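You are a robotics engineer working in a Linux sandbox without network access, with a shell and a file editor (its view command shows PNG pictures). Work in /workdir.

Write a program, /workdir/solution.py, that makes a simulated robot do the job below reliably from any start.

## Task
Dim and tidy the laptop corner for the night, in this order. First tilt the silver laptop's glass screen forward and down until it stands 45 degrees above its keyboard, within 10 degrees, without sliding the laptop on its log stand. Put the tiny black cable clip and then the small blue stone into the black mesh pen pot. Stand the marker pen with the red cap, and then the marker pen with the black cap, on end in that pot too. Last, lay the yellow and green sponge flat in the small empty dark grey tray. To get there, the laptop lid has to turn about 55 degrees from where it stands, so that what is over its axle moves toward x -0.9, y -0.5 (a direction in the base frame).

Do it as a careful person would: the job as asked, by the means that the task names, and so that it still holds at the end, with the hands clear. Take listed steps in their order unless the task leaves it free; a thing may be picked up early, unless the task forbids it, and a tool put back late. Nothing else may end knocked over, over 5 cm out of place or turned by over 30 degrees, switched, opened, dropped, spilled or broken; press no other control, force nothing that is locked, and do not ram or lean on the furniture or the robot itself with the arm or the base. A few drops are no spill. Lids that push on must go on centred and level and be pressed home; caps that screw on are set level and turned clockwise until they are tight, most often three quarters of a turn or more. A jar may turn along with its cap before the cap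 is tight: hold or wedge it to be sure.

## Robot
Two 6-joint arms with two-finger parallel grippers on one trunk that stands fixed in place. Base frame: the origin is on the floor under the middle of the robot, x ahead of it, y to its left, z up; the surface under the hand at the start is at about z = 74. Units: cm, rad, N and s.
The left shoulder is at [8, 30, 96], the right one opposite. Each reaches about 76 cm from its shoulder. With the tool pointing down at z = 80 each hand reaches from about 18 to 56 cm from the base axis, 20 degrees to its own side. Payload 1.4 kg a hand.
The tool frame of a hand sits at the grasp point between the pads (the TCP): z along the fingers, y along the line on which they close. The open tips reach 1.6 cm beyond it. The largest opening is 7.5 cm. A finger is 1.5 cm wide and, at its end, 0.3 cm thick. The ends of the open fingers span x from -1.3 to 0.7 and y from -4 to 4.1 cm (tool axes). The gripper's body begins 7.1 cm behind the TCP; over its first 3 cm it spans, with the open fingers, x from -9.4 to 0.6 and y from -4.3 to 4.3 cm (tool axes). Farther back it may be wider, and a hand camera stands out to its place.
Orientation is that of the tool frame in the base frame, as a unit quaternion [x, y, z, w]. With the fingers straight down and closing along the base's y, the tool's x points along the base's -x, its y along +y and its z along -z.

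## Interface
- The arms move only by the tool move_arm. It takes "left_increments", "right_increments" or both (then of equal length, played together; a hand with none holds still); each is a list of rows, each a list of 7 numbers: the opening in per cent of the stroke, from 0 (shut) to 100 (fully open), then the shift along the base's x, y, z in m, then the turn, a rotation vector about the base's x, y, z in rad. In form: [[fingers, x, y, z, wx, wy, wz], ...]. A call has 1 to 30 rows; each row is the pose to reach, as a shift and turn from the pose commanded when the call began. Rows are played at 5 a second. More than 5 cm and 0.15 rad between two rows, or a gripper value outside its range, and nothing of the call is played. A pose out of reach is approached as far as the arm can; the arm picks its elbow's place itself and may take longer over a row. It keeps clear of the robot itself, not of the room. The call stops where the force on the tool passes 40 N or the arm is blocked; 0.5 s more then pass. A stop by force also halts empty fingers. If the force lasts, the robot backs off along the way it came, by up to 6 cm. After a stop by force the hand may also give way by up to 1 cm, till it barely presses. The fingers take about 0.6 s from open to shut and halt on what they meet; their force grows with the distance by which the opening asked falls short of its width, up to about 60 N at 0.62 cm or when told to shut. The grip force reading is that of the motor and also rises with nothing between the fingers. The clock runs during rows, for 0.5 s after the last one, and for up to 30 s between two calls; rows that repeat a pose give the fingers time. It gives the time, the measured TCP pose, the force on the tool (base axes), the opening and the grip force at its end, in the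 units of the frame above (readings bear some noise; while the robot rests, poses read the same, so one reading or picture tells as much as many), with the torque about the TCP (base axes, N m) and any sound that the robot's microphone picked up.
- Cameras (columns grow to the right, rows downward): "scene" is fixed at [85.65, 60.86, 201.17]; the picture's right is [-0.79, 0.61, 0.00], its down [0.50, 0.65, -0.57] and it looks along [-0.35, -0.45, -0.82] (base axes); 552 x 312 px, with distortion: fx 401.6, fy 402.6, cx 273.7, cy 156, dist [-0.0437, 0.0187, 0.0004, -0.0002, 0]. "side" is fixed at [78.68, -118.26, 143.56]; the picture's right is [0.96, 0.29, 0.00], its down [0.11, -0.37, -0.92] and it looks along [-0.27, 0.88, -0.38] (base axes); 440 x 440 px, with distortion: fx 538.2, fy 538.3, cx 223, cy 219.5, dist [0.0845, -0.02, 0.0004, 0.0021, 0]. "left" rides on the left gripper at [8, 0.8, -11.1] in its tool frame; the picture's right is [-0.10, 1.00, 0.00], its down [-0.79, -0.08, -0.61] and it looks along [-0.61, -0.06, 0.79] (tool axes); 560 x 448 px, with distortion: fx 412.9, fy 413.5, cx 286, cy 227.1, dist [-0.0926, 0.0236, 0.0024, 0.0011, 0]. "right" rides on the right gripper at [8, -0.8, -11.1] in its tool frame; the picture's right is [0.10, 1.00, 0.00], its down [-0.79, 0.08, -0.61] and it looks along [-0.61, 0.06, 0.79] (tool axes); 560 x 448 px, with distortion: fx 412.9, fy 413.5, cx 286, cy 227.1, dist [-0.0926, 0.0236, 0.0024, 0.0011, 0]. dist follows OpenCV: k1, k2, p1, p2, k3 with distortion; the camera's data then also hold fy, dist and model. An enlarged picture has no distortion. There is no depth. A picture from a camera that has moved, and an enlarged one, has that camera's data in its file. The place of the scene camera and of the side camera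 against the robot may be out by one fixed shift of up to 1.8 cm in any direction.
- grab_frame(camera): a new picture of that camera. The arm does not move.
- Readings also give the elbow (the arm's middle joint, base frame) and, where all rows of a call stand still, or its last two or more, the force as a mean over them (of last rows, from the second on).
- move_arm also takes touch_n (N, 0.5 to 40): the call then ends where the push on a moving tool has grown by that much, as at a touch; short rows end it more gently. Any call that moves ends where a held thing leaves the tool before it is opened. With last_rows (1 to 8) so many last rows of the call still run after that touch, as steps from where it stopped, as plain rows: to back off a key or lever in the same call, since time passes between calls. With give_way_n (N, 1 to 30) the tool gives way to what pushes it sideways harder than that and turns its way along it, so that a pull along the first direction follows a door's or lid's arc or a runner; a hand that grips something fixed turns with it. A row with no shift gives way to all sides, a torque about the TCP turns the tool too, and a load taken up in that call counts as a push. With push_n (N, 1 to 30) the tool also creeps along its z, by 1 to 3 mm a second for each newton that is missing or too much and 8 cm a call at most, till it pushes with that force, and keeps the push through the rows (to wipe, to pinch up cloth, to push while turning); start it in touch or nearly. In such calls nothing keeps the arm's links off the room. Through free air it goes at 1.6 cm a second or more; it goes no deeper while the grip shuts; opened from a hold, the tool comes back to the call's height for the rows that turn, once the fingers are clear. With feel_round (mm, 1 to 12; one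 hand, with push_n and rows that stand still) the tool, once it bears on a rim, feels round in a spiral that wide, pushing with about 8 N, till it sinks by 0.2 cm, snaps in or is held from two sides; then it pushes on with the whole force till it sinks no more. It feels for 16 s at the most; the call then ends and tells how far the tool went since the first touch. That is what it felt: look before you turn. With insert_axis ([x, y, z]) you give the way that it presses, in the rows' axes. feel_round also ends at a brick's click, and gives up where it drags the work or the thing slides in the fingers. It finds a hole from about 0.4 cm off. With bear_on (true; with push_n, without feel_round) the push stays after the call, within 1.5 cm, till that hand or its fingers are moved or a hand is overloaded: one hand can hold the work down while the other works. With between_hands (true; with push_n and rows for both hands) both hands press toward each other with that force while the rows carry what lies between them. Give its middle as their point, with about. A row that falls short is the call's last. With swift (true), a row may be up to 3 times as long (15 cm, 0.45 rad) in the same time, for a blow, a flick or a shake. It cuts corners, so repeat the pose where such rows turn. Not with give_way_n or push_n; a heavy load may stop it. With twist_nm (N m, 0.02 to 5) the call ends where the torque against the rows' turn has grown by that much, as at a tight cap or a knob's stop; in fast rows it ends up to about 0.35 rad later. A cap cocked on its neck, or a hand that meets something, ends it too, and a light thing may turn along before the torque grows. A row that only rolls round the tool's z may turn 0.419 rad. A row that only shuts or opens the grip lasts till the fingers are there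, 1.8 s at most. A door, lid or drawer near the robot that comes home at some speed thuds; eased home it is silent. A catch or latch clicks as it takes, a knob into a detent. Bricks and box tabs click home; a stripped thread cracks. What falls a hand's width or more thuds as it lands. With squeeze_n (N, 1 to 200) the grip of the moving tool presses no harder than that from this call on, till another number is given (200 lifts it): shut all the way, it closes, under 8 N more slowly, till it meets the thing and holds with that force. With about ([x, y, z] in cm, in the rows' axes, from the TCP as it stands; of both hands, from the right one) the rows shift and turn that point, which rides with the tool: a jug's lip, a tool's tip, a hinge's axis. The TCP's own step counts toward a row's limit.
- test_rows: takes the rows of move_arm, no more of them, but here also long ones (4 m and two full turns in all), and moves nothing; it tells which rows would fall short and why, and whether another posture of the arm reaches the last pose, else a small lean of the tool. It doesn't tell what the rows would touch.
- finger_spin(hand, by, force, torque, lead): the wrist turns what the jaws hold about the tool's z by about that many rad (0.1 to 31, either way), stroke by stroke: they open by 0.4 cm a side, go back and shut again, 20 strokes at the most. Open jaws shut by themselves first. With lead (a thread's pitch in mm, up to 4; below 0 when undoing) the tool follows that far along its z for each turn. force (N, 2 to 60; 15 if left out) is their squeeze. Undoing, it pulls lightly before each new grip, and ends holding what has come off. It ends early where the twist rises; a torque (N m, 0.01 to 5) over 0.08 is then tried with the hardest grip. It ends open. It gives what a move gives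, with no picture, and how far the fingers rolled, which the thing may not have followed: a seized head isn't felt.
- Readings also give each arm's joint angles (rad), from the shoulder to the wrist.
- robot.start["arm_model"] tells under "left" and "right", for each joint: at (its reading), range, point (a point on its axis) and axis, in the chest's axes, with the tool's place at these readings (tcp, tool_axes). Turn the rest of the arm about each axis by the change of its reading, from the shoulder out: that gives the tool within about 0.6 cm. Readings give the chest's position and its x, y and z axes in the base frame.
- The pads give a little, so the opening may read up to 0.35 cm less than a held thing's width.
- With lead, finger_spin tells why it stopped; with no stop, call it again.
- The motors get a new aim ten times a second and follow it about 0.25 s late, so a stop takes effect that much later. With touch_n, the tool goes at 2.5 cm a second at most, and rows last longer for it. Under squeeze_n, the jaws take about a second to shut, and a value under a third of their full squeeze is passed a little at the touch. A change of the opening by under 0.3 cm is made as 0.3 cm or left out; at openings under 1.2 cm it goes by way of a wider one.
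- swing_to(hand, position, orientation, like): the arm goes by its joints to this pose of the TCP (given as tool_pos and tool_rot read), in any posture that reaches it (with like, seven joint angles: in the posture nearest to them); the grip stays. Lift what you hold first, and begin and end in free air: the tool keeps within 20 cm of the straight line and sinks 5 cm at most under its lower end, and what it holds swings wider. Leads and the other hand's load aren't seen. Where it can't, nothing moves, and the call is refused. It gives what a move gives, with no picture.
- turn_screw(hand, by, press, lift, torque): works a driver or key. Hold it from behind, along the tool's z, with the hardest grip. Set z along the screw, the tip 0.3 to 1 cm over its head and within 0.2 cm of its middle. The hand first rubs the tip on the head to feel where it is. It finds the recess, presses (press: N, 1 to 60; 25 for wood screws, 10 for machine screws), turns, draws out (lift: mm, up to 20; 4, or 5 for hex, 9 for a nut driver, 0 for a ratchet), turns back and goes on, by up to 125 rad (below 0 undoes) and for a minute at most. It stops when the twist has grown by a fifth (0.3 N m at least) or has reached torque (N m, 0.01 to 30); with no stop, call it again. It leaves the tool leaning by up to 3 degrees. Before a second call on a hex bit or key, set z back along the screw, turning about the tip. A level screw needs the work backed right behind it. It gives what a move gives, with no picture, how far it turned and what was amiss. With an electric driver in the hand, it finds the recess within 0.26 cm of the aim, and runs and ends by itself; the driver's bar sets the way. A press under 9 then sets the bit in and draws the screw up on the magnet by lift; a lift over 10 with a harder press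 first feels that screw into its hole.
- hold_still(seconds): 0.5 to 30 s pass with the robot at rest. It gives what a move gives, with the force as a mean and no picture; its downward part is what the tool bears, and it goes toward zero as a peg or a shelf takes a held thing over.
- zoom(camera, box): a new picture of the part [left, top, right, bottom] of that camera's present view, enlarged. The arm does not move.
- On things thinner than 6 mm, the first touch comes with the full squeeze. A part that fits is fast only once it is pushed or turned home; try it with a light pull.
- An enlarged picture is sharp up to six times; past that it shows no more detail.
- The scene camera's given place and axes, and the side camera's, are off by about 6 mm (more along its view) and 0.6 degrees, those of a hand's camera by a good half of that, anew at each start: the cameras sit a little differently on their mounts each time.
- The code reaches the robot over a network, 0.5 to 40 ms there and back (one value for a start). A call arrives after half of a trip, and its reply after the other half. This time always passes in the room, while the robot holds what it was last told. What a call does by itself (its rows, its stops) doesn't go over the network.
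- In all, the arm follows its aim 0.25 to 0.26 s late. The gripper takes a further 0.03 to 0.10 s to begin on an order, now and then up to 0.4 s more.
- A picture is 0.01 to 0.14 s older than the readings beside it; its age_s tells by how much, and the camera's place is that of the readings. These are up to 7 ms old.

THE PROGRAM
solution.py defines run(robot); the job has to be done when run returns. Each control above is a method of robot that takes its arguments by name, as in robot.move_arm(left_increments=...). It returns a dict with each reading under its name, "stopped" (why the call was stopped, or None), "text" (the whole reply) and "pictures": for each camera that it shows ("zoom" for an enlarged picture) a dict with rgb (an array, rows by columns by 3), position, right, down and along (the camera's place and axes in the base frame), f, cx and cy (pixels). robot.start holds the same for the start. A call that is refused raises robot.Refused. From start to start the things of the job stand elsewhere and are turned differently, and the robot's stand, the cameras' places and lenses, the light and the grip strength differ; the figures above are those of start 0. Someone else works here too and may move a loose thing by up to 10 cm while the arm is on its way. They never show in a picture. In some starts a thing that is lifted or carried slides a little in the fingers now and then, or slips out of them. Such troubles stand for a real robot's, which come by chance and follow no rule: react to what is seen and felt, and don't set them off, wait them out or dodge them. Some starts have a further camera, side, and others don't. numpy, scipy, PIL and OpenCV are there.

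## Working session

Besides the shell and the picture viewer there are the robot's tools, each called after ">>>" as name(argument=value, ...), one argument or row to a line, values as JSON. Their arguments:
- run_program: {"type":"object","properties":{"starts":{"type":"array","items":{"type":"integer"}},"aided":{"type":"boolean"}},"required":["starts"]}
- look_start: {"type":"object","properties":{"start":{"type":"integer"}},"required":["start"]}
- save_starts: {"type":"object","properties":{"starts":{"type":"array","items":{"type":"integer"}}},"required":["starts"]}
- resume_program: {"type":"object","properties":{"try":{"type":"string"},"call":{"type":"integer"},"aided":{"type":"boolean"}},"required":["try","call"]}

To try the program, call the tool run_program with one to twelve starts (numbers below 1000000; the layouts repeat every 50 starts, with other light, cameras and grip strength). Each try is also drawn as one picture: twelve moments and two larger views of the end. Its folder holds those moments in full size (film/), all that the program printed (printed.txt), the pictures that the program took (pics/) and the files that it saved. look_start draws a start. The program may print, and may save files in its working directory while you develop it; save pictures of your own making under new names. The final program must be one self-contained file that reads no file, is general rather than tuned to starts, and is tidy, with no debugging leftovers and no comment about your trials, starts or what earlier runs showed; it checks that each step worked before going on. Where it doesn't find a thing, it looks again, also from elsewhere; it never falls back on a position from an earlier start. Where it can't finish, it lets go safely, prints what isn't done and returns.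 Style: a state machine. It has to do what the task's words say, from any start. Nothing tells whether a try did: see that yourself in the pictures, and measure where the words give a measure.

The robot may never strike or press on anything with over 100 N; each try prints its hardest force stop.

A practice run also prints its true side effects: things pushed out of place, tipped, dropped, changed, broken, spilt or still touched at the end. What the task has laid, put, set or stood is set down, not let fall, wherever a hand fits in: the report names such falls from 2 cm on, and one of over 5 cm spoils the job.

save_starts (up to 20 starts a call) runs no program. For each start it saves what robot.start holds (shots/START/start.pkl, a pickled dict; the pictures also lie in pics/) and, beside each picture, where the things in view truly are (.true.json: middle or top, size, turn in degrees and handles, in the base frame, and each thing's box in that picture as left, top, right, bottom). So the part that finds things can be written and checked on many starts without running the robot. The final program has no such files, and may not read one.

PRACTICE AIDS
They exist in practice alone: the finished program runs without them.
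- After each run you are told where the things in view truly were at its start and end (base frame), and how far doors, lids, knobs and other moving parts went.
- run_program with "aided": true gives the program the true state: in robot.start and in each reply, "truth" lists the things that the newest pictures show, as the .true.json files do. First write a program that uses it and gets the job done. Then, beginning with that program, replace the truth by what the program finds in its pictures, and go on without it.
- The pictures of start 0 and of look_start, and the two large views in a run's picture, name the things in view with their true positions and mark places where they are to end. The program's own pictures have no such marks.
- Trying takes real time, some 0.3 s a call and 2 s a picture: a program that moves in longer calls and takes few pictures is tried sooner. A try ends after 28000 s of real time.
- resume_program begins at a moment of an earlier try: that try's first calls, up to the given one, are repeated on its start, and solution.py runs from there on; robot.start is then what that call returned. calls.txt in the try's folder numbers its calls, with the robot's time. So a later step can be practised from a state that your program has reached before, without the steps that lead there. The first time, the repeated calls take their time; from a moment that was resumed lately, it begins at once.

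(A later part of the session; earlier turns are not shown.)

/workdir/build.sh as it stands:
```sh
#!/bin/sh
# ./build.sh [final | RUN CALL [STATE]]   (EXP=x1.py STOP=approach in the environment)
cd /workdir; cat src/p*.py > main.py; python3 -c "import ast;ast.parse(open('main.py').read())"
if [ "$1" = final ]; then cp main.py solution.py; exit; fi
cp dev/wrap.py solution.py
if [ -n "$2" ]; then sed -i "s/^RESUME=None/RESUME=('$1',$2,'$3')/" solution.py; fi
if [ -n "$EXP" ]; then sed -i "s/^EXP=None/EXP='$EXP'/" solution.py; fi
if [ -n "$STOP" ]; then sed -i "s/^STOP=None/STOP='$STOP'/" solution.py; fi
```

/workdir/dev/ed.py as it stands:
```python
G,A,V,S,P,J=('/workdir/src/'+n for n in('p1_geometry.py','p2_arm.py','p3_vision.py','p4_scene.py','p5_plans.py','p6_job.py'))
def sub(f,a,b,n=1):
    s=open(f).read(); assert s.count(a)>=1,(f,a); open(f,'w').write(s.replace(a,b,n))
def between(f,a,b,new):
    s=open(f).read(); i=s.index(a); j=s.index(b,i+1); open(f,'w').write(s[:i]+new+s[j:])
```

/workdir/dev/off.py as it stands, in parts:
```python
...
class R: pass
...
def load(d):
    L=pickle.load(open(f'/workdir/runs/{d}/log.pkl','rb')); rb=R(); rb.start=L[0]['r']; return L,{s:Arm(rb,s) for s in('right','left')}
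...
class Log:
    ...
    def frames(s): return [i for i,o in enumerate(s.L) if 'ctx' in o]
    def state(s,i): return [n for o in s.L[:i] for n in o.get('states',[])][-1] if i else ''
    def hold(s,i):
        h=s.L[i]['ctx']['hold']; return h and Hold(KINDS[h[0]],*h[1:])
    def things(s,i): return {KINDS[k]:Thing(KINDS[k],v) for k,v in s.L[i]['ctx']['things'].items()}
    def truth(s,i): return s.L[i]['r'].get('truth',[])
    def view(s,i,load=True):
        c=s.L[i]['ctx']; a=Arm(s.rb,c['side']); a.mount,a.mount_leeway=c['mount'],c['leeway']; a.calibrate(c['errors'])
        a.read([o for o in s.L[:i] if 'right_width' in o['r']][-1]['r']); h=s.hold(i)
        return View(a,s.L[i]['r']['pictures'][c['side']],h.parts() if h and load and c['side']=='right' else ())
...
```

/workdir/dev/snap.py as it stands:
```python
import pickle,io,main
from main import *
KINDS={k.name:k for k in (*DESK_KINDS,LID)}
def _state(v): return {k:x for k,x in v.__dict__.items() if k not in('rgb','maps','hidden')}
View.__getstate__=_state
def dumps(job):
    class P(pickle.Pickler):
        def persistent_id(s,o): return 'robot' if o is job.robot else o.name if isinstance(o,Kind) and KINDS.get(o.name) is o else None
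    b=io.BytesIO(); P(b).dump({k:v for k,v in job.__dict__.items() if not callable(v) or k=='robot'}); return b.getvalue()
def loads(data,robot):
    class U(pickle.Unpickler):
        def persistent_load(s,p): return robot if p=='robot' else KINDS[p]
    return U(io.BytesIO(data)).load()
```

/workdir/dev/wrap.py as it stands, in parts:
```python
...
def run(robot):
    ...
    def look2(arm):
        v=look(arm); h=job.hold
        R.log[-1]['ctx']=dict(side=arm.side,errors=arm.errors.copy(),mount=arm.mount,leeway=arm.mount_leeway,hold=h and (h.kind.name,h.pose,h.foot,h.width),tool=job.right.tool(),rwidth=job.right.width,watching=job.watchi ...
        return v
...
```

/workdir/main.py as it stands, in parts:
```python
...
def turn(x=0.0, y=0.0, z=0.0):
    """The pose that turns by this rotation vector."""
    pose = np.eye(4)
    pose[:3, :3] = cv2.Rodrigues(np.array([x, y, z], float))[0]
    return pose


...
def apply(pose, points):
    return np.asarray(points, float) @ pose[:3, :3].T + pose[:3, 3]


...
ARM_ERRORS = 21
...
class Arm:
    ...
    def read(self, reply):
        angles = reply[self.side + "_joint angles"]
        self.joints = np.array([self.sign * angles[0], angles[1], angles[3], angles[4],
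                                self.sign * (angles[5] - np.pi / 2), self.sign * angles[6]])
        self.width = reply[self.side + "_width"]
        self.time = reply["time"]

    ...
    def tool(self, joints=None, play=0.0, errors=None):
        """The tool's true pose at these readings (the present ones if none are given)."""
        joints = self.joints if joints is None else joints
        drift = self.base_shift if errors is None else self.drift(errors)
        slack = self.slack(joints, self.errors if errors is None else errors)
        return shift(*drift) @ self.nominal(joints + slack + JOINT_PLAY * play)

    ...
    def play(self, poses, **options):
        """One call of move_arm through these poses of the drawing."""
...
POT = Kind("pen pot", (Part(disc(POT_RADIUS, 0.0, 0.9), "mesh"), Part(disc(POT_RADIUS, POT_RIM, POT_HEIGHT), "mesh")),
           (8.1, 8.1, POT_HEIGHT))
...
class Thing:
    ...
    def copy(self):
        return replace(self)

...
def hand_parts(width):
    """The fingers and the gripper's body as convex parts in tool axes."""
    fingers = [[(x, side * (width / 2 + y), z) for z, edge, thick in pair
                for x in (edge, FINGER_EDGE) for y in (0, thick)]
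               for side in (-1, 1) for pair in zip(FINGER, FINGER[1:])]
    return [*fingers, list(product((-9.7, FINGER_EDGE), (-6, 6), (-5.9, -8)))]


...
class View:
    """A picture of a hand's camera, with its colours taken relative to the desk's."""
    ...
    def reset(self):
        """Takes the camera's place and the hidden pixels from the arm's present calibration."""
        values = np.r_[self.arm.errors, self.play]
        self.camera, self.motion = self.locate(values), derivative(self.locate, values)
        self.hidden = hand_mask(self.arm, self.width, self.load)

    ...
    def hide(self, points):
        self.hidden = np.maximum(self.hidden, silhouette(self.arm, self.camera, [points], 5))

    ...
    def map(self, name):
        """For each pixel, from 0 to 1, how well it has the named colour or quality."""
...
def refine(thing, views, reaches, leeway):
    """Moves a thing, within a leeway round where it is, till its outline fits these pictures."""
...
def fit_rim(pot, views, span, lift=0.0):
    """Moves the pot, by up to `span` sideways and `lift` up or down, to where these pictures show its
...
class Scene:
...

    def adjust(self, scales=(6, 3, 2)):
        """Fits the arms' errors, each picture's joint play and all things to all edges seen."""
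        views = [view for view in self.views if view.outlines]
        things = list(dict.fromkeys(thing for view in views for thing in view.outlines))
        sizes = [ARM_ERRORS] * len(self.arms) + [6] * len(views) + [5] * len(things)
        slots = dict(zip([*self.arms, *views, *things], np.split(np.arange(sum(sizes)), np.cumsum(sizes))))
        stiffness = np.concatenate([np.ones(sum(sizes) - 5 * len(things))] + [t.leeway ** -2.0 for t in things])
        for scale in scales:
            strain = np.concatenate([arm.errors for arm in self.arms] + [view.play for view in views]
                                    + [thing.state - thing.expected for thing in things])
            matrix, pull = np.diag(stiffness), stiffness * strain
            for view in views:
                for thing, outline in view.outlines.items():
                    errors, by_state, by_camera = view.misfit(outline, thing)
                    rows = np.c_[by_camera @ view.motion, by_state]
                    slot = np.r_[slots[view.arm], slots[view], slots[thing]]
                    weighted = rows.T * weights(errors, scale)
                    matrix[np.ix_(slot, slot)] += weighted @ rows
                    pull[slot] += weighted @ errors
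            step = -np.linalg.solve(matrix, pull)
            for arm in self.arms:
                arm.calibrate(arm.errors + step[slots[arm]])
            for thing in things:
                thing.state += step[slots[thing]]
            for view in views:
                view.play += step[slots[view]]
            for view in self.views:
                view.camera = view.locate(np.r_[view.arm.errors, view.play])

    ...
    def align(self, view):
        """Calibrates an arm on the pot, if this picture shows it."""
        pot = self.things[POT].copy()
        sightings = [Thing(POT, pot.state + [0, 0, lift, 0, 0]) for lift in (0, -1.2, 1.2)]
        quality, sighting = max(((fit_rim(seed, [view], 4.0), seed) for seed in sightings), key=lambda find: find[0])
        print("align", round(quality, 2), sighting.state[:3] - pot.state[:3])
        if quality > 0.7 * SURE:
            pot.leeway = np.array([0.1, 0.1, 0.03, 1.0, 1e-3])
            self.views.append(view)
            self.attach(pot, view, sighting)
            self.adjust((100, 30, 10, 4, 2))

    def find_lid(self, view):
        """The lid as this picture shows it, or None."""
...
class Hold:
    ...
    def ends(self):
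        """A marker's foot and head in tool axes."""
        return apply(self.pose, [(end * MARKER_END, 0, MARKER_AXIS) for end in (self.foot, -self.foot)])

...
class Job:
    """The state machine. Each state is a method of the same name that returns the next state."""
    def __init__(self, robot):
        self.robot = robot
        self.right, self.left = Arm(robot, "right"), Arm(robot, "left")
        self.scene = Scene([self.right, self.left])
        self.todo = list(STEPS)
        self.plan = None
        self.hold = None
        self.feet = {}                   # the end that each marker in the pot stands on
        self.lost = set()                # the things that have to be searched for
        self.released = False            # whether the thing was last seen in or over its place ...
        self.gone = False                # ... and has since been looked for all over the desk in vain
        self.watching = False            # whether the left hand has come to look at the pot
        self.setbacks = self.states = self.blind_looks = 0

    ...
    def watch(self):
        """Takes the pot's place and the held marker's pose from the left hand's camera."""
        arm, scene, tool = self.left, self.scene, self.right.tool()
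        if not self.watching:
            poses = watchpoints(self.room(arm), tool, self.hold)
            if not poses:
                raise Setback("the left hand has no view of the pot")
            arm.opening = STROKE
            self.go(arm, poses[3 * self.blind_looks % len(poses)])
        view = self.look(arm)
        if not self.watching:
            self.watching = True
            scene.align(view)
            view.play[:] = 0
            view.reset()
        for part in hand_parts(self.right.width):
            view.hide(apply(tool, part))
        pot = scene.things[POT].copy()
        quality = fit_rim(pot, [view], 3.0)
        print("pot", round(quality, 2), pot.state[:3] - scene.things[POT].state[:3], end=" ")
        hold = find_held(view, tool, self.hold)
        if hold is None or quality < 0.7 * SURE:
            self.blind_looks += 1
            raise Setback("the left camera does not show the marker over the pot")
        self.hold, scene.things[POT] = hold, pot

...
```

```bash
cd /workdir && sed -n 235,515p src/p3_vision.py; grep -ohE "align [-0-9.]+ \[[^]]*\]" -A1 runs/032*/trace.txt runs/027*/trace.txt | head -5; grep -h -A1 "align" runs/032*/trace.txt runs/027*/trace.txt runs/026*/trace.txt | grep -oE "^pot [0-9.]+ \[[^]]*\]" | tr '\n' ';'
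```

```text
        spots = self.camera[:3, 3] + rays * (DESK - self.camera[2, 3]) / np.minimum(rays[:, 2:], -0.01)
        on_desk = (spots[:, 0] > 18) & (spots[:, 0] < 64) & (np.abs(spots[:, 1] + 25) < 32)
        if on_desk.sum() < 1500:
            return self.arm.desk_colour
        colours = self.rgb[rows[on_desk], columns[on_desk]].astype(float)
        brightness = colours[:, 2]
        return np.median(colours[brightness >= 0.8 * np.percentile(brightness, 80)], axis=0) + 1

    def map(self, name):
        """For each pixel, from 0 to 1, how well it has the named colour or quality."""
        if name not in self.maps:
            red, green, blue = cv2.split((self.rgb / self.desk_colour + 0.02).astype(np.float32))
            neutral = ramp(green / blue, 1.45, 1.25) * ramp(red / green, 1.6, 1.35)
            recipes = {
                "light": lambda: (red + green + blue) / 3,
                "red light": lambda: red,
                "blue light": lambda: blue,
                "gloom": lambda: ramp(self.rgb[..., 2], 150, 0),
                "glow": lambda: ramp(self.rgb.min(axis=2), 170, 220),
                "tone": lambda: np.log(self.rgb.astype(np.float32) + 12),
                "slope": lambda: slope(np.log(red + green + blue + 0.1)),
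                "red": lambda: ramp(red / green, 1.4, 1.9) * ramp(green / blue, 1.6, 1.3) * ramp(red, .2, .35),
                "green": lambda: ramp(green / red, 1.1, 1.35) * ramp(green / blue, 0.95, 1.1),
                "not green": lambda: 1 - self.map("green"),
                "yellow": lambda: ramp(green / blue, 1.25, 1.45) * ramp(red / green, 1.55, 1.35) * ramp(blue, .6, .45),
                "sponge": lambda: np.maximum(self.map("green"), self.map("yellow")),
                "not sponge": lambda: 1 - self.map("sponge"),
                "white": lambda: ramp(blue, .4, .6),
                "blueness": lambda: np.log(cv2.blur(blue, (5, 5)) / cv2.blur(red, (5, 5))),
                "grey": lambda: ramp(np.maximum(red, green), .68, .5) * neutral,
                "black": lambda: ramp(np.maximum(red, green), .55, .35) * neutral,
                "mesh": lambda: ramp(cv2.blur(green, (7, 7)), .8, .6),
                "blue": lambda: ramp(green, .65, .45) * ramp(blue / red, 1.0, 1.25),
                "desk": lambda: ramp(blue, .42, .58) * ramp(blue, 1.5, 1.3) * ramp(red / blue, 1.6, 1.35),
            }
            self.maps[name] = recipes[name]()
        return self.maps[name]

    def outline(self, thing, reach):
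        """Looks for an edge within `reach` pixels of each of many points round a thing."""
        pose, parts = thing.pose, thing.kind.parts
        projected = [self.project(apply(pose, part.points)) for part in parts]
        hulls = [hull(pixels) for pixels in projected]
        depths = [np.linalg.norm(apply(pose, part.points.mean(axis=0)) - self.camera[:3, 3]) for part in parts]
        pieces, tried, total = [], np.zeros(len(parts)), 0
        for index, part in enumerate(parts):
            points, normals = along_hull(part.points, projected[index])
            pixels = self.project(apply(pose, points))
            covers = [cover for other, cover, depth in zip(parts, hulls, depths)
                      if other is not part and (other.colour == part.colour or depth < depths[index])]
            bare = np.array([all(cv2.pointPolygonTest(cover, pixel, True) < 1.5 for cover in covers)
                             for pixel in pixels.tolist()])
            offsets, found, in_view = self.edges(thing.cue or part.cue, pixels, normals, reach)
            found, in_view = found & bare, in_view & bare
            pieces.append((points[found], normals[found], (pixels + offsets[:, None] * normals)[found],
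                           np.full(found.sum(), index)))
            tried[index], total = in_view.sum(), total + bare.sum()
        return Outline(*map(np.concatenate, zip(*pieces)), tried, tried.sum() / max(total, 1))

    def edges(self, cue, pixels, normals, reach):
        """Along each normal: where the cue rises most, whether that is an edge, whether in view."""
        across = np.arange(-reach - 3, reach + 3.1, 0.5)
        along = np.arange(-2, 3)[:, None] * (normals[:, ::-1] * [1, -1])[:, None, None]
        grid = pixels[:, None, None] + across[:, None, None] * normals[:, None, None] + along
        profile = sample(self.map(cue), grid).mean(axis=2)
        hidden = sample(self.hidden, grid, outside=1).max(axis=2) > 0
        middle, each = len(across) // 2, np.arange(len(pixels))
        shown = ~hidden[:, middle - 6:middle + 7].any(axis=1)
        inner, outer, across = profile[:, :-8], profile[:, 8:], across[4:-4]
        if cue == "tone":
            rise = np.linalg.norm(outer - inner, axis=2)
        else:
            rise = (outer - inner) * (inner < 0.55) / (profile.max(axis=1, keepdims=True) + 0.1)
        rise = rise * ~(hidden[:, :-8] | hidden[:, 8:])
        best = np.argmax(rise * (1 - 0.5 * (across / (reach + 1)) ** 2), axis=1)
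        inside = np.clip(best, 1, len(across) - 2)
        before, peak, after = (rise[each, inside + k] for k in (-1, 0, 1))
        fraction = np.clip(0.5 * (before - after) / np.minimum(before - 2 * peak + after, -1e-6), -1, 1)
        return across[inside] + 0.5 * fraction, (peak > 0.12) & (best == inside) & shown, shown

    def misfit(self, outline, thing):
        """How many pixels each point lies off its edge, and how that grows with the thing's state
        and as the camera shifts and turns."""
        points = apply(thing.pose, outline.points)
        local = apply(invert(self.camera), points)
        scaled = outline.normals * self.arm.lens.diagonal()[:2]
        rate = np.c_[scaled, -(scaled * local[:, :2]).sum(axis=1) / local[:, 2]] / local[:, 2:]
        rate = rate @ self.camera[:3, :3].T
        errors = ((self.project(points) - outline.pixels) * outline.normals).sum(axis=1)
        return (errors, np.c_[rate, np.cross(points - thing.state[:3], rate)] @ thing.motion,
                -np.c_[rate, np.cross(points - self.camera[:3, 3], rate)])

    def rim_bands(self, place, offsets):
        """For a pot at each offset from a place: how many short arcs of its rim show as a plain band
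        between two edges, and how many are in view."""
        rings = place + np.array([ring(radius, 120, z) for radius in (POT_RADIUS, POT_RADIUS - POT_WALL)
                                  for z in (POT_RIM, POT_HEIGHT)])
        pixels = self.project(rings)
        normals = np.gradient(pixels.mean(axis=0), axis=0)[:, ::-1] * [1, -1]
        normals /= np.linalg.norm(normals, axis=1, keepdims=True) + 1e-6
        order = (pixels * normals).sum(axis=2).argsort(axis=0)
        at = self.project(rings[order[[0, -1]], np.arange(120)] + offsets[:, None, None])
        arcs = (len(offsets), 2, -1, 5)
        shown = (sample(self.hidden, at, outside=1) == 0).reshape(arcs).all(axis=(1, 3))
        rise = (sample(self.map("slope"), at) * normals).sum(axis=3).reshape(arcs).mean(axis=3)
        band = sample(self.map("light"), at.mean(axis=1)).reshape(len(offsets), -1, 5)
        plain = ramp(band.max(axis=2), 0.8, 0.5) * ramp(band.std(axis=2), 0.08, 0.03)
        return (np.tanh(np.abs(rise) / 0.04).prod(axis=1) * plain * shown).sum(axis=1), shown.sum(axis=1)

    def colours(self, thing):
        """How well points inside a thing's plainest part, where they are in view, have its colour."""
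        part = thing.kind.parts[0]
        pixels = self.project(apply(thing.pose, part.points))
        inner = pixels.mean(axis=0) + np.array([.2, .45, .7])[:, None, None] * (pixels - pixels.mean(axis=0))
        return sample(self.map(part.colour), inner)[sample(self.hidden, inner, outside=1) == 0]

    def spill(self, thing):
        """How well points just outside a thing, where they are in view, have its colour."""
        points = apply(thing.pose, thing.kind.points)
        edge, normals = along_hull(points, self.project(points))
        scale = self.arm.lens[0, 0] / np.linalg.norm(thing.state[:3] - self.camera[:3, 3])
        around = self.project(edge) + 0.7 * scale * normals
        return sample(self.map(thing.kind.parts[0].colour), around)[sample(self.hidden, around, outside=1) == 0]

    def sees(self, thing):
        """The share of a thing's corners that lie in the clear part of the picture."""
        corners = apply(thing.pose, thing.kind.points)
        return np.mean(sample(self.hidden, self.project(corners), outside=1) == 0)


def weights(errors, scale):
    """Weights that give little say to edges which lie far off."""
    return 1 / (1 + (errors / scale) ** 2) / EDGE_NOISE ** 2


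def refine(thing, views, reaches, leeway):
    """Moves a thing, within a leeway round where it is, till its outline fits these pictures."""
    start = thing.state.copy()
    for reach in reaches:
        outlines = [view.outline(thing, reach) for view in views]
        for _ in range(3):
            matrix, pull = np.diag(leeway ** -2.0), (thing.state - start) / leeway ** 2
            for view, outline in zip(views, outlines):
                errors, rows, _ = view.misfit(outline, thing)
                weighted = rows.T * weights(errors, max(reach / 3, 1))
                matrix, pull = matrix + weighted @ rows, pull + weighted @ errors
            thing.state -= np.linalg.solve(matrix, pull)
    return thing


def edge_match(thing, views):
    """From 0 to 1, how well these pictures bear out a thing's edges."""
    count = len(thing.kind.parts)
    support, tried, shown = np.zeros(count), np.zeros(count), 0.0
    for view in views:
        outline = view.outline(thing, 4)
        scale = view.arm.lens[0, 0] / np.linalg.norm(thing.state[:3] - view.camera[:3, 3])
        near = np.exp(-(view.misfit(outline, thing)[0] / max(0.15 * scale, 2.2)) ** 4)
        support += np.bincount(outline.parts, near, count)
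        tried += outline.tried
        shown += outline.shown
    say = np.minimum(tried, 8) * [part.say for part in thing.kind.parts]
    return (support / np.maximum(tried, 1)) @ say / max(say.sum(), 1) * min(1.0, shown + 0.45)


def match(thing, views):
    """From 0 to 1, how well these pictures bear out a thing's edges and colour."""
    colours = np.concatenate([view.colours(thing) for view in views])
    quality = edge_match(thing, views) * (min(1.0, colours.mean() / 0.6) if len(colours) >= 8 else 0.65)
    if thing.kind in (CLIP, STONE):
        quality *= 1 - np.clip(2.5 * np.concatenate([view.spill(thing) for view in views] + [[0.0]]).mean() - 0.1, 0, 1)
    return quality


def fit_rim(pot, views, span, lift=0.0):
    """Moves the pot, by up to `span` sideways and `lift` up or down, to where these pictures show its
    rim best, and tells from 0 to 1 how well they show it there."""
    for step in (0.16, 0.05):
        level, upright = (step * np.arange(-round(limit / step), round(limit / step) + 1) for limit in (span, lift))
        offsets = np.array(list(product(level, level, upright)))
        bands, shown = np.sum([view.rim_bands(pot.state[:3], offsets) for view in views], axis=0)
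        quality = bands / (0.8 * shown + 2)
        pot.state[:3] += offsets[quality.argmax()]
        span, lift = 0.2, min(lift, 0.15)
    return quality.max()


def fit(thing, views, leeway):
    """Moves a thing to where these pictures show it, near where it is, and tells how well they show it."""
    if thing.kind is POT:
        return fit_rim(thing, views, 1.8, min(2 * leeway[2], 0.8))
    return match(refine(thing, views, (12, 7, 4), leeway), views)


def from_above(views, colour, height):
    """For each view, a colour laid on a level plane in the cells of the desk's map, and where it shows."""
    cells = np.dstack([MAP_X, MAP_Y, np.full(MAP_X.shape, height)])
    pixels = [view.project(cells) for view in views]
    return (np.array([sample(view.map(colour), at) for view, at in zip(views, pixels)]),
            np.array([1 - sample(view.hidden, at, outside=1) for view, at in zip(views, pixels)]))


def evidence(views, colour, height):
    """For each cell of the map, from -1 to 1, whether the views agree that it has this colour."""
    values, shown = from_above(views, colour, height)
    return ((2 * values - 1) * shown).sum(axis=0) / np.maximum(shown.sum(axis=0), 1)


@lru_cache(maxsize=None)
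def footprint(kind, yaw):
    """The spectrum of a filter that gives 1 where a thing lies on the map with bare desk round it."""
    middle = np.array(MAP_X.shape[::-1]) // 2
    kernel = np.zeros(MAP_X.shape, np.float32)
    for part, weight in zip(kind.parts, (0.7, 0.3) if kind in MARKERS else (1.0,)):
        inside = np.zeros(kernel.shape, np.uint8)
        corners = hull(apply(turn(z=yaw), part.points)[:, :2] / CELL + middle)
        cv2.fillConvexPoly(inside, (corners * 16).astype(np.int32), 1, shift=4)
        distance = cv2.distanceTransform(1 - inside, cv2.DIST_L2, 3) * CELL
        around = (distance > 0.5) & (distance < 1.3)
        kernel += weight * (inside / inside.sum() - around / around.sum()) / 2
    return fft.rfft2(fft.ifftshift(kernel)).conj()


def search(kind, views, most=5):
    """The places on the desk where these pictures may show a thing, as (match, Thing), the best first."""
    body = kind.parts[0]
    levels = (0.5, 4.5, 8.5) if kind is POT else (body.points[:, 2].mean(),)
    seen = fft.rfft2(np.min([evidence(views, body.colour, DESK + level) for level in levels], axis=0))
    yaws = np.arange(kind.yaws) * kind.period / kind.yaws
    scores = np.array([fft.irfft2(seen * footprint(kind, yaw)) for yaw in yaws])
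    best, finds = scores.max(axis=0), []
    for _ in range(most):
        cell = np.unravel_index(best.argmax(), best.shape)
        if best[cell] < 0.3:
            break
        best[np.hypot(MAP_X - MAP_X[cell], MAP_Y - MAP_Y[cell]) < 0.6 * kind.size[1] + 1] = 0
        yaw = yaws[scores[:, cell[0], cell[1]].argmax()]
        seeds = [Thing(kind, (MAP_X[cell], MAP_Y[cell], DESK, yaw + extra, 0))
                 for extra in np.arange(0, kind.period - 0.1, np.pi / 2 if kind is CLIP else np.pi)]
        useful = sorted(views, key=lambda view: -view.sees(seeds[0]))[:5]
        leeway = np.array([1.0, 1.0, 0.6 if len(views) == 1 else 0.1, 0.4, 1e-3])
        options = [(fit(seed, useful, leeway), seed) for seed in seeds]
        finds.append(max(options, key=lambda option: option[0]))
    return sorted(finds, key=lambda find: -find[0])


def search_lid(view):
    """The lid whose lit screen fits this picture best, and how well. The camera is turned to agree with it."""
    lit = ((view.map("glow") > 0.5) & (view.hidden == 0)).astype(np.uint8)
    border = cv2.dilate(view.hidden, round_brush(3))
    middle = np.array([PAGE_TOP + PAGE_BOTTOM, 0]) / 2
    half = np.array([PAGE_TOP - PAGE_BOTTOM, SCREEN_WIDTH]) / 2
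    camera, finds = view.camera, [(0.0, None, view.camera)]

    def off_the_page(values, rays):
        back = invert(thing_pose(values))
        eye, slant = apply(back, camera[:3, 3]), rays @ (back @ turn(*values[5:]))[:3, :3].T
        depth = -eye[2] / slant[:, 2]
        beyond = (np.abs(eye[:2] + depth[:, None] * slant[:, :2] - middle) - half).max(axis=1)
        return np.r_[beyond * 50 / np.abs(depth), 3 * (values[2] - HINGE_HEIGHT), 4 * values[5:]]

    for contour in cv2.findContours(lit, cv2.RETR_EXTERNAL, cv2.CHAIN_APPROX_NONE)[0]:
        view.camera, area, pixels = camera, cv2.contourArea(contour), contour[::4, 0].astype(float)
        rays, ray = view.rays(pixels[sample(border, pixels) == 0]), view.rays(pixels.mean(axis=0)[None])[0]
        if area < 4000 or len(rays) < 30:
            continue
        centre = camera[:3, 3] + ray * view.arm.lens[0, 0] * np.sqrt(3 * half.prod() / area)
        for angle, slant in product((50 * DEG, 100 * DEG), (-0.5, 0.0, 0.5)):
            yaw = np.arctan2(-ray[1], -ray[0]) + slant
            hinge = centre - middle[0] * np.cos(angle) * toward(yaw)
            values = least_squares(off_the_page, (*hinge[:2], HINGE_HEIGHT, yaw, angle, 0, 0), args=(rays,),
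                                   loss="soft_l1", f_scale=0.3, max_nfev=40).x
            values[3:5] %= 2 * np.pi
            if 0.2 < values[4] < 2.3 and np.linalg.norm(values[5:]) < 0.25:
                view.camera = moved(camera, np.r_[0, 0, 0, values[5:], 0])
                lid = refine(Thing(LID, values[:5]), [view], (12, 7, 4), np.array([3, 3, 1.5, 0.2, 0.2]))
                finds.append((match(lid, [view]), lid, view.camera))
    quality, lid, view.camera = max(finds, key=lambda find: find[0])
    return quality, lid


align 0.87 [ 0.75 -1.97 -1.2 ]
--
align 0.93 [-0.22 -1.01  0.  ]
--
align 0.88 [ 0.   -1.28  0.  ]
pot 0.86 [ 0.17 -0.28  0.  ];pot 0.93 [-0.05 -0.54  0.  ];pot 0.88 [ 0.11 -0.32  0.  ];pot 0.87 [ 0.   -0.32  0.  ];pot 0.83 [-0.11 -0.32  0.  ];pot 0.89 [ 0.   -0.11  0.  ];pot 0.82 [ 0.16 -0.16  0.  ];pot 0.97 [0.06 0.05 0.  ];pot 0.91 [ 0.05 -0.75  0.  ];pot 0.91 [ 0.   -0.21  0.  ];pot 0.92 [ 0.37 -0.22  0.  ];pot 0.97 [ 0.   -0.05  0.  ];pot 0.91 [ 0.11 -0.27  0.  ];pot 0.91 [ 0.   -0.32  0.  ];pot 0.76 [-0.16 -0.54  0.  ];pot 0.88 [ 0.05 -0.32  0.  ];pot 0.87 [ 0.05 -0.58  0.  ];pot 0.93 [ 0.27 -0.38  0.  ];pot 0.9 [-0.11 -0.48  0.  ];pot 0.87 [ 0.43 -0.38  0.  ];pot 0.95 [ 0.   -0.05  0.  ];pot 0.81 [ 0.11 -0.1   0.  ];pot 0.84 [-0.27  0.    0.  ];pot 0.71 [-0.26 -0.43  0.  ];pot 0.87 [ 0.11 -0.27  0.  ];pot 0.78 [ 0.   -0.48  0.  ];pot 0.93 [-0.05 -0.11  0.  ];pot 0.82 [-0.11 -0.37  0.  ];pot 1.01 [ 0.16 -0.16  0.  ];pot 0.89 [-0.2  -0.22  0.  ];pot 0.9 [ 0.   -0.27  0.  ];pot 0.87 [-0.05 -0.11  0.  ];pot 0.84 [-0.05 -0.32  0.  ];pot 0.92 [ 0.16 -0.16  0.  ];pot 0.87 [ 0.11 -0.53  0.  ];pot 0.95 [ 0.   -0.11  0.  ];pot 0.82 [ 0.36 -0.6   0.  ];
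```

```bash
cd /workdir/dev && cat > t55.py <<'E'
# pot place from the left camera: rim fit vs outline fit, as error of the marker's middle from the pot's
from off import *
import zlib,snap,glob,os
np.set_printoptions(precision=1)
E=[]
for d in sorted(sum([glob.glob(f'../runs/{a}*') for a in sys.argv[1:]],[])):
    if not os.path.exists(d+'/snaps.pkl'): continue
    SN=pickle.load(open(d+'/snaps.pkl','rb')); d=d.split('/')[-1]; G=Log(d); base=getattr(G,'base',0)
    for c,l in SN.items():
        for name,data in l:
            if name!='stand': continue
            D=snap.loads(zlib.decompress(data),R()); S=D['scene']; A=D['right']; L=D['left']; h=D['hold']; p=D['plan']; pot=S.things[POT]
            i=c-base; v=View(L,G.L[i]['r']['pictures']['left']); tool=A.tool()
            for part in hand_parts(A.width): v.hide(apply(tool,part))
            q=refine(pot.copy(),[v],(7,4),np.array([.5,.5,.03,1e-3,1e-3])); q2=pot.copy(); fit_rim(q2,[v],1.0,0.6)
            way=getattr(p,'way_in',None) or p.way[:-2]; i+=1; Rz=turn(z=-p.heading)[:3,:3]
            while i<len(G.L) and G.state(i)=='stand' and G.L[i]['name']=='move_arm':
                A.read(G.L[i]['r']); e=apply(A.tool(),h.ends()); T=G.truth(i); i+=1
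                tp=[np.array(t['centre'])*[1,1,0]+[0,0,74] for t in T if t['name']=='pen pot' and 'centre' in t]
                if e[0][2]<78.2 and tp:
                    t=min((t for t in T if t['name']=='marker pen'),key=lambda t:np.linalg.norm(t['centre']-e.mean(0)))
                    r=[(Rz@(t['centre']-tp[0]-e.mean(0)+x.state[:3]))[:2] for x in (pot,q,q2)]
                    E.append(np.r_[np.ravel(r),q2.state[2]-74]); break
np.set_printoptions(precision=2); print(len(E),np.mean(E,0),np.std(E,0),np.abs(E).max(0),sep='\n')
E
python3 t55.py 026 027 032 033
```

```text
53
[-0.1  -0.39 -0.18 -0.33 -0.02 -0.55 -0.13]
[0.28 0.33 0.25 0.3  0.37 0.56 0.39]
[0.71 1.25 0.78 0.95 1.23 1.98 0.79]
```

```bash
cd /workdir/dev && cat > t56.py <<'E'
# replay of the first watch: residual of the pot after align, with and without the play
from off import *
import zlib,snap,glob,os,io,contextlib
np.set_printoptions(precision=2)
E=[]
for d in sorted(sum([glob.glob(f'../runs/{a}*') for a in sys.argv[1:]],[])):
    if not os.path.exists(d+'/snaps.pkl'): continue
    SN=pickle.load(open(d+'/snaps.pkl','rb')); d=d.split('/')[-1]; G=Log(d); base=getattr(G,'base',0)
    for c,l in SN.items():
        for name,data in l:
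            if name!='offer': continue
            D=snap.loads(zlib.decompress(data),R()); S=D['scene']; A=D['right']; L=D['left']; h=D['hold']
            if D['watching']: continue
            i=next((k for k in G.frames() if k>c-base),None)
            if i is None or G.L[i]['ctx']['side']!='left': continue
            r=G.L[i-1]['r']; A.read(r); L.read(r); v=View(L,G.L[i]['r']['pictures']['left']); e0=A.errors.copy(); t0=A.tool(); p0=S.things[POT].state.copy()
            with contextlib.redirect_stdout(io.StringIO()): S.align(v)
            copy=list(v.outlines)[0]; v.reset(); a=S.things[POT].copy(); fit_rim(a,[v],3.0); pl=v.play.copy(); v.play[:]=0; v.reset(); b=S.things[POT].copy(); fit_rim(b,[v],3.0)
            P=S.things[POT].state
            print(d,c,'play kept',(a.state-P)[:2],'zeroed',(b.state-P)[:2],'copy moved',(copy.state-P)[:3],'pot moved',(P-p0)[:2],'hand moved',(A.tool()-t0)[:3,3],pl)
E
python3 t56.py 032
```

```text
032_start11 103 play kept [0.11 0.  ] zeroed [ 0.17 -0.28] copy moved [-0.01 -0.04 -0.  ] pot moved [0. 0.] hand moved [0.12 0.64 0.02] [ 0.63  0.16  0.25  0.28 -0.45 -0.08]
032_start11 135 play kept [ 0.11 -0.22] zeroed [-0.05 -0.54] copy moved [-0.04 -0.07  0.  ] pot moved [0. 0.] hand moved [0.02 0.19 0.01] [ 1.35  0.03  0.02  0.02 -1.25  0.01]
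032_start14 101 play kept [0. 0.] zeroed [ 0.11 -0.32] copy moved [-0.   -0.03  0.  ] pot moved [0. 0.] hand moved [0.03 0.44 0.02] [ 0.42  0.33  0.36  0.25 -0.62  0.24]
032_start14 135 play kept [ 0.05 -0.11] zeroed [ 0.   -0.32] copy moved [-0.02 -0.03  0.  ] pot moved [0. 0.] hand moved [0.01 0.13 0.01] [ 0.62  0.17  0.16  0.08 -0.58  0.02]
032_start14 196 play kept [-0.21 -0.11] zeroed [-0.11 -0.32] copy moved [ 0.   -0.03 -0.  ] pot moved [0. 0.] hand moved [-0.03  0.07  0.02] [ 0.39  0.1   0.24  0.27 -0.46  0.12]
032_start17 98 play kept [-0.21  0.05] zeroed [ 0.   -0.11] copy moved [ 0.02 -0.04  0.  ] pot moved [0. 0.] hand moved [-0.31  0.59 -0.01] [ 0.43  0.26  0.44  0.38 -0.18 -0.08]
032_start17 129 play kept [0.11 0.  ] zeroed [ 0.16 -0.16] copy moved [ 0.   -0.02  0.  ] pot moved [0. 0.] hand moved [-0.08  0.13  0.01] [ 0.35  0.15  0.23  0.21 -0.46  0.08]
032_start21 93 play kept [0.1  0.11] zeroed [0.06 0.05] copy moved [-0.   -0.02  0.  ] pot moved [0. 0.] hand moved [-0.02  0.29  0.  ] [ 0.25  0.07  0.13  0.1  -0.31  0.  ]
032_start21 126 play kept [ 0.1  -0.37] zeroed [ 0.05 -0.75] copy moved [-0.04 -0.06  0.  ] pot moved [0. 0.] hand moved [ 0.02  0.19 -0.  ] [ 1.15  0.25  0.24  0.14 -1.02 -0.1 ]
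032_start28 109 play kept [-0.05 -0.05] zeroed [ 0.   -0.21] copy moved [ 0.   -0.02  0.  ] pot moved [0. 0.] hand moved [-0.09  0.27  0.02] [ 0.2   0.13  0.19  0.19 -0.41  0.18]
032_start28 139 play kept [0.11 0.  ] zeroed [ 0.37 -0.22] copy moved [ 0.02 -0.02  0.  ] pot moved [0. 0.] hand moved [-0.05  0.1   0.01] [ 0.18  0.3   0.47  0.46 -0.25  0.11]
032_start6 121 play kept [0.01 0.04] zeroed [ 0.   -0.05] copy moved [-0.01 -0.01  0.  ] pot moved [0. 0.] hand moved [0.11 0.25 0.01] [ 0.2   0.18  0.17  0.13 -0.16  0.01]
032_start6 153 play kept [ 0.11 -0.16] zeroed [ 0.11 -0.27] copy moved [-0.01 -0.02 -0.  ] pot moved [0. 0.] hand moved [0.05 0.04 0.  ] [ 0.37  0.11  0.1   0.1  -0.3  -0.03]
```

```bash
cd /workdir && cat > /tmp/e.py <<'E'
from ed import *
sub(S,'''    def adjust(self, scales=(6, 3, 2)):
        """Fits the arms' errors, each picture's joint play and all things to all edges seen."""
        views = [view for view in self.views if view.outlines]
''','''    def adjust(self, scales=(6, 3, 2), arms=None):
        """Fits the arms' errors, each picture's joint play and all things to all edges that these arms have seen."""
        arms = arms or self.arms
        views = [view for view in self.views if view.outlines and view.arm in arms]
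''')
sub(S,"sizes = [ARM_ERRORS] * len(self.arms)","sizes = [ARM_ERRORS] * len(arms)")
sub(S,"zip([*self.arms, *views, *things]","zip([*arms, *views, *things]")
sub(S,"[arm.errors for arm in self.arms]","[arm.errors for arm in arms]")
sub(S,"            for arm in self.arms:\n                arm.calibrate","            for arm in arms:\n                arm.calibrate")
sub(S,'''            self.adjust((100, 30, 10, 4, 2))

    def find_lid''','''            self.adjust((100, 30, 10, 4, 2), [view.arm])
            self.views.pop()

    def find_lid''')
sub(S,'"""Calibrates an arm on the pot, if this picture shows it."""','"""Calibrates an arm so that this picture shows the pot where the other arm has found it."""')
sub(J,'''        if not self.watching:
            self.watching = True
            scene.align(view)
            view.play[:] = 0
            view.reset()
''','''        if not self.watching:
            self.watching = view
            scene.align(view)
        view.play = self.watching.play
        view.reset()
''')
sub(J,"self.watching = False            # whether the left hand has come to look at the pot","self.watching = None             # while the left hand looks at the pot, its first picture")
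sub(J,"            self.watching = False","            self.watching = None")
E
PYTHONPATH=dev python3 /tmp/e.py && ./build.sh && sed -i 's/watching=job.watching/watching=bool(job.watching)/' dev/wrap.py && cd dev && cat > t56.py <<'E'
# replay of the watches with the present code: error of the marker's middle from the pot's at landing
from off import *
import zlib,snap,glob,os,io,contextlib
from multiprocessing import Pool
np.set_printoptions(precision=2)
def one(d):
    E=[]
    if not os.path.exists(d+'/snaps.pkl'): return E
    SN=pickle.load(open(d+'/snaps.pkl','rb')); d=d.split('/')[-1]; G=Log(d); base=getattr(G,'base',0)
    for c,l in SN.items():
        for name,data in l:
            if name!='offer': continue
            D=snap.loads(zlib.decompress(data),R())
            if D['watching']: continue
            J=Job.__new__(Job); J.__dict__.update(D); J.watching=None; J.go=lambda *a:None; A,L,S=J.right,J.left,J.scene
            main.watchpoints=lambda *a:[0]
            for i in range(c-base+1,len(G.L)):
                st=G.state(i); o=G.L[i]
                if st not in('offer','stand'): break
                if 'ctx' in o:
                    r=G.L[i-1]['r']; A.read(r); L.read(r); J.look=lambda arm:View(L,o['r']['pictures']['left'])
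                    try:
                        with contextlib.redirect_stdout(io.StringIO()): J.watch()
                    except Setback: break
                    fresh=True
                elif st=='stand' and fresh:
                    A.read(o['r']); e=apply(A.tool(),J.hold.ends()); T=G.truth(i); x=S.things[POT]
                    tp=[np.array(t['centre'])*[1,1,0]+[0,0,74] for t in T if t['name']=='pen pot' and 'centre' in t]
                    if e[0][2]<78.2 and tp:
                        t=min((t for t in T if t['name']=='marker pen'),key=lambda t:np.linalg.norm(t['centre']-e.mean(0))); tool=A.tool(); h=np.arctan2(tool[1,2],tool[0,2])
                        E.append(turn(z=-h)[:3,:3]@(t['centre']-tp[0]-e.mean(0)+x.state[:3])); fresh=False
    return E
if __name__=='__main__':
    with Pool(2) as p: E=sum(p.map(one,sorted(sum([glob.glob(f'../runs/{a}*') for a in sys.argv[1:]],[]))),[])
    print(len(E),np.mean(E,0),np.std(E,0),np.abs(E).max(0),sep='\n'); print(np.array(E)[:,1].round(1))
E
grep -n "import main\|^from main" off.py; time python3 t56.py 026 027 032 033
```

```text
2:from main import *
3:import main
53
[-0.08  0.04  0.  ]
[0.24 0.28 0.21]
[0.6  0.84 0.66]
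[-0.3  0.6  0.2  0.1  0.1 -0.1 -0.4  0.2  0.3 -0.2 -0.1 -0.4 -0.3 -0.2  0.1  0.1  0.   0.6 -0.  -0.2  0.2 -0.3  0.6  0.2  0.1 -0.2  0.3  0.2  0.6 -0.3  0.4 -0.1 -0.2
  0.2  0.   0.1 -0.4  0.8 -0.2  0.2 -0.2 -0.1  0.1 -0.  -0.2 -0.  -0.1 -0.3  0.3 -0.2  0.3 -0.1  0.2]
real	1m14.963s
user	2m9.279s
sys	0m8.784s
```

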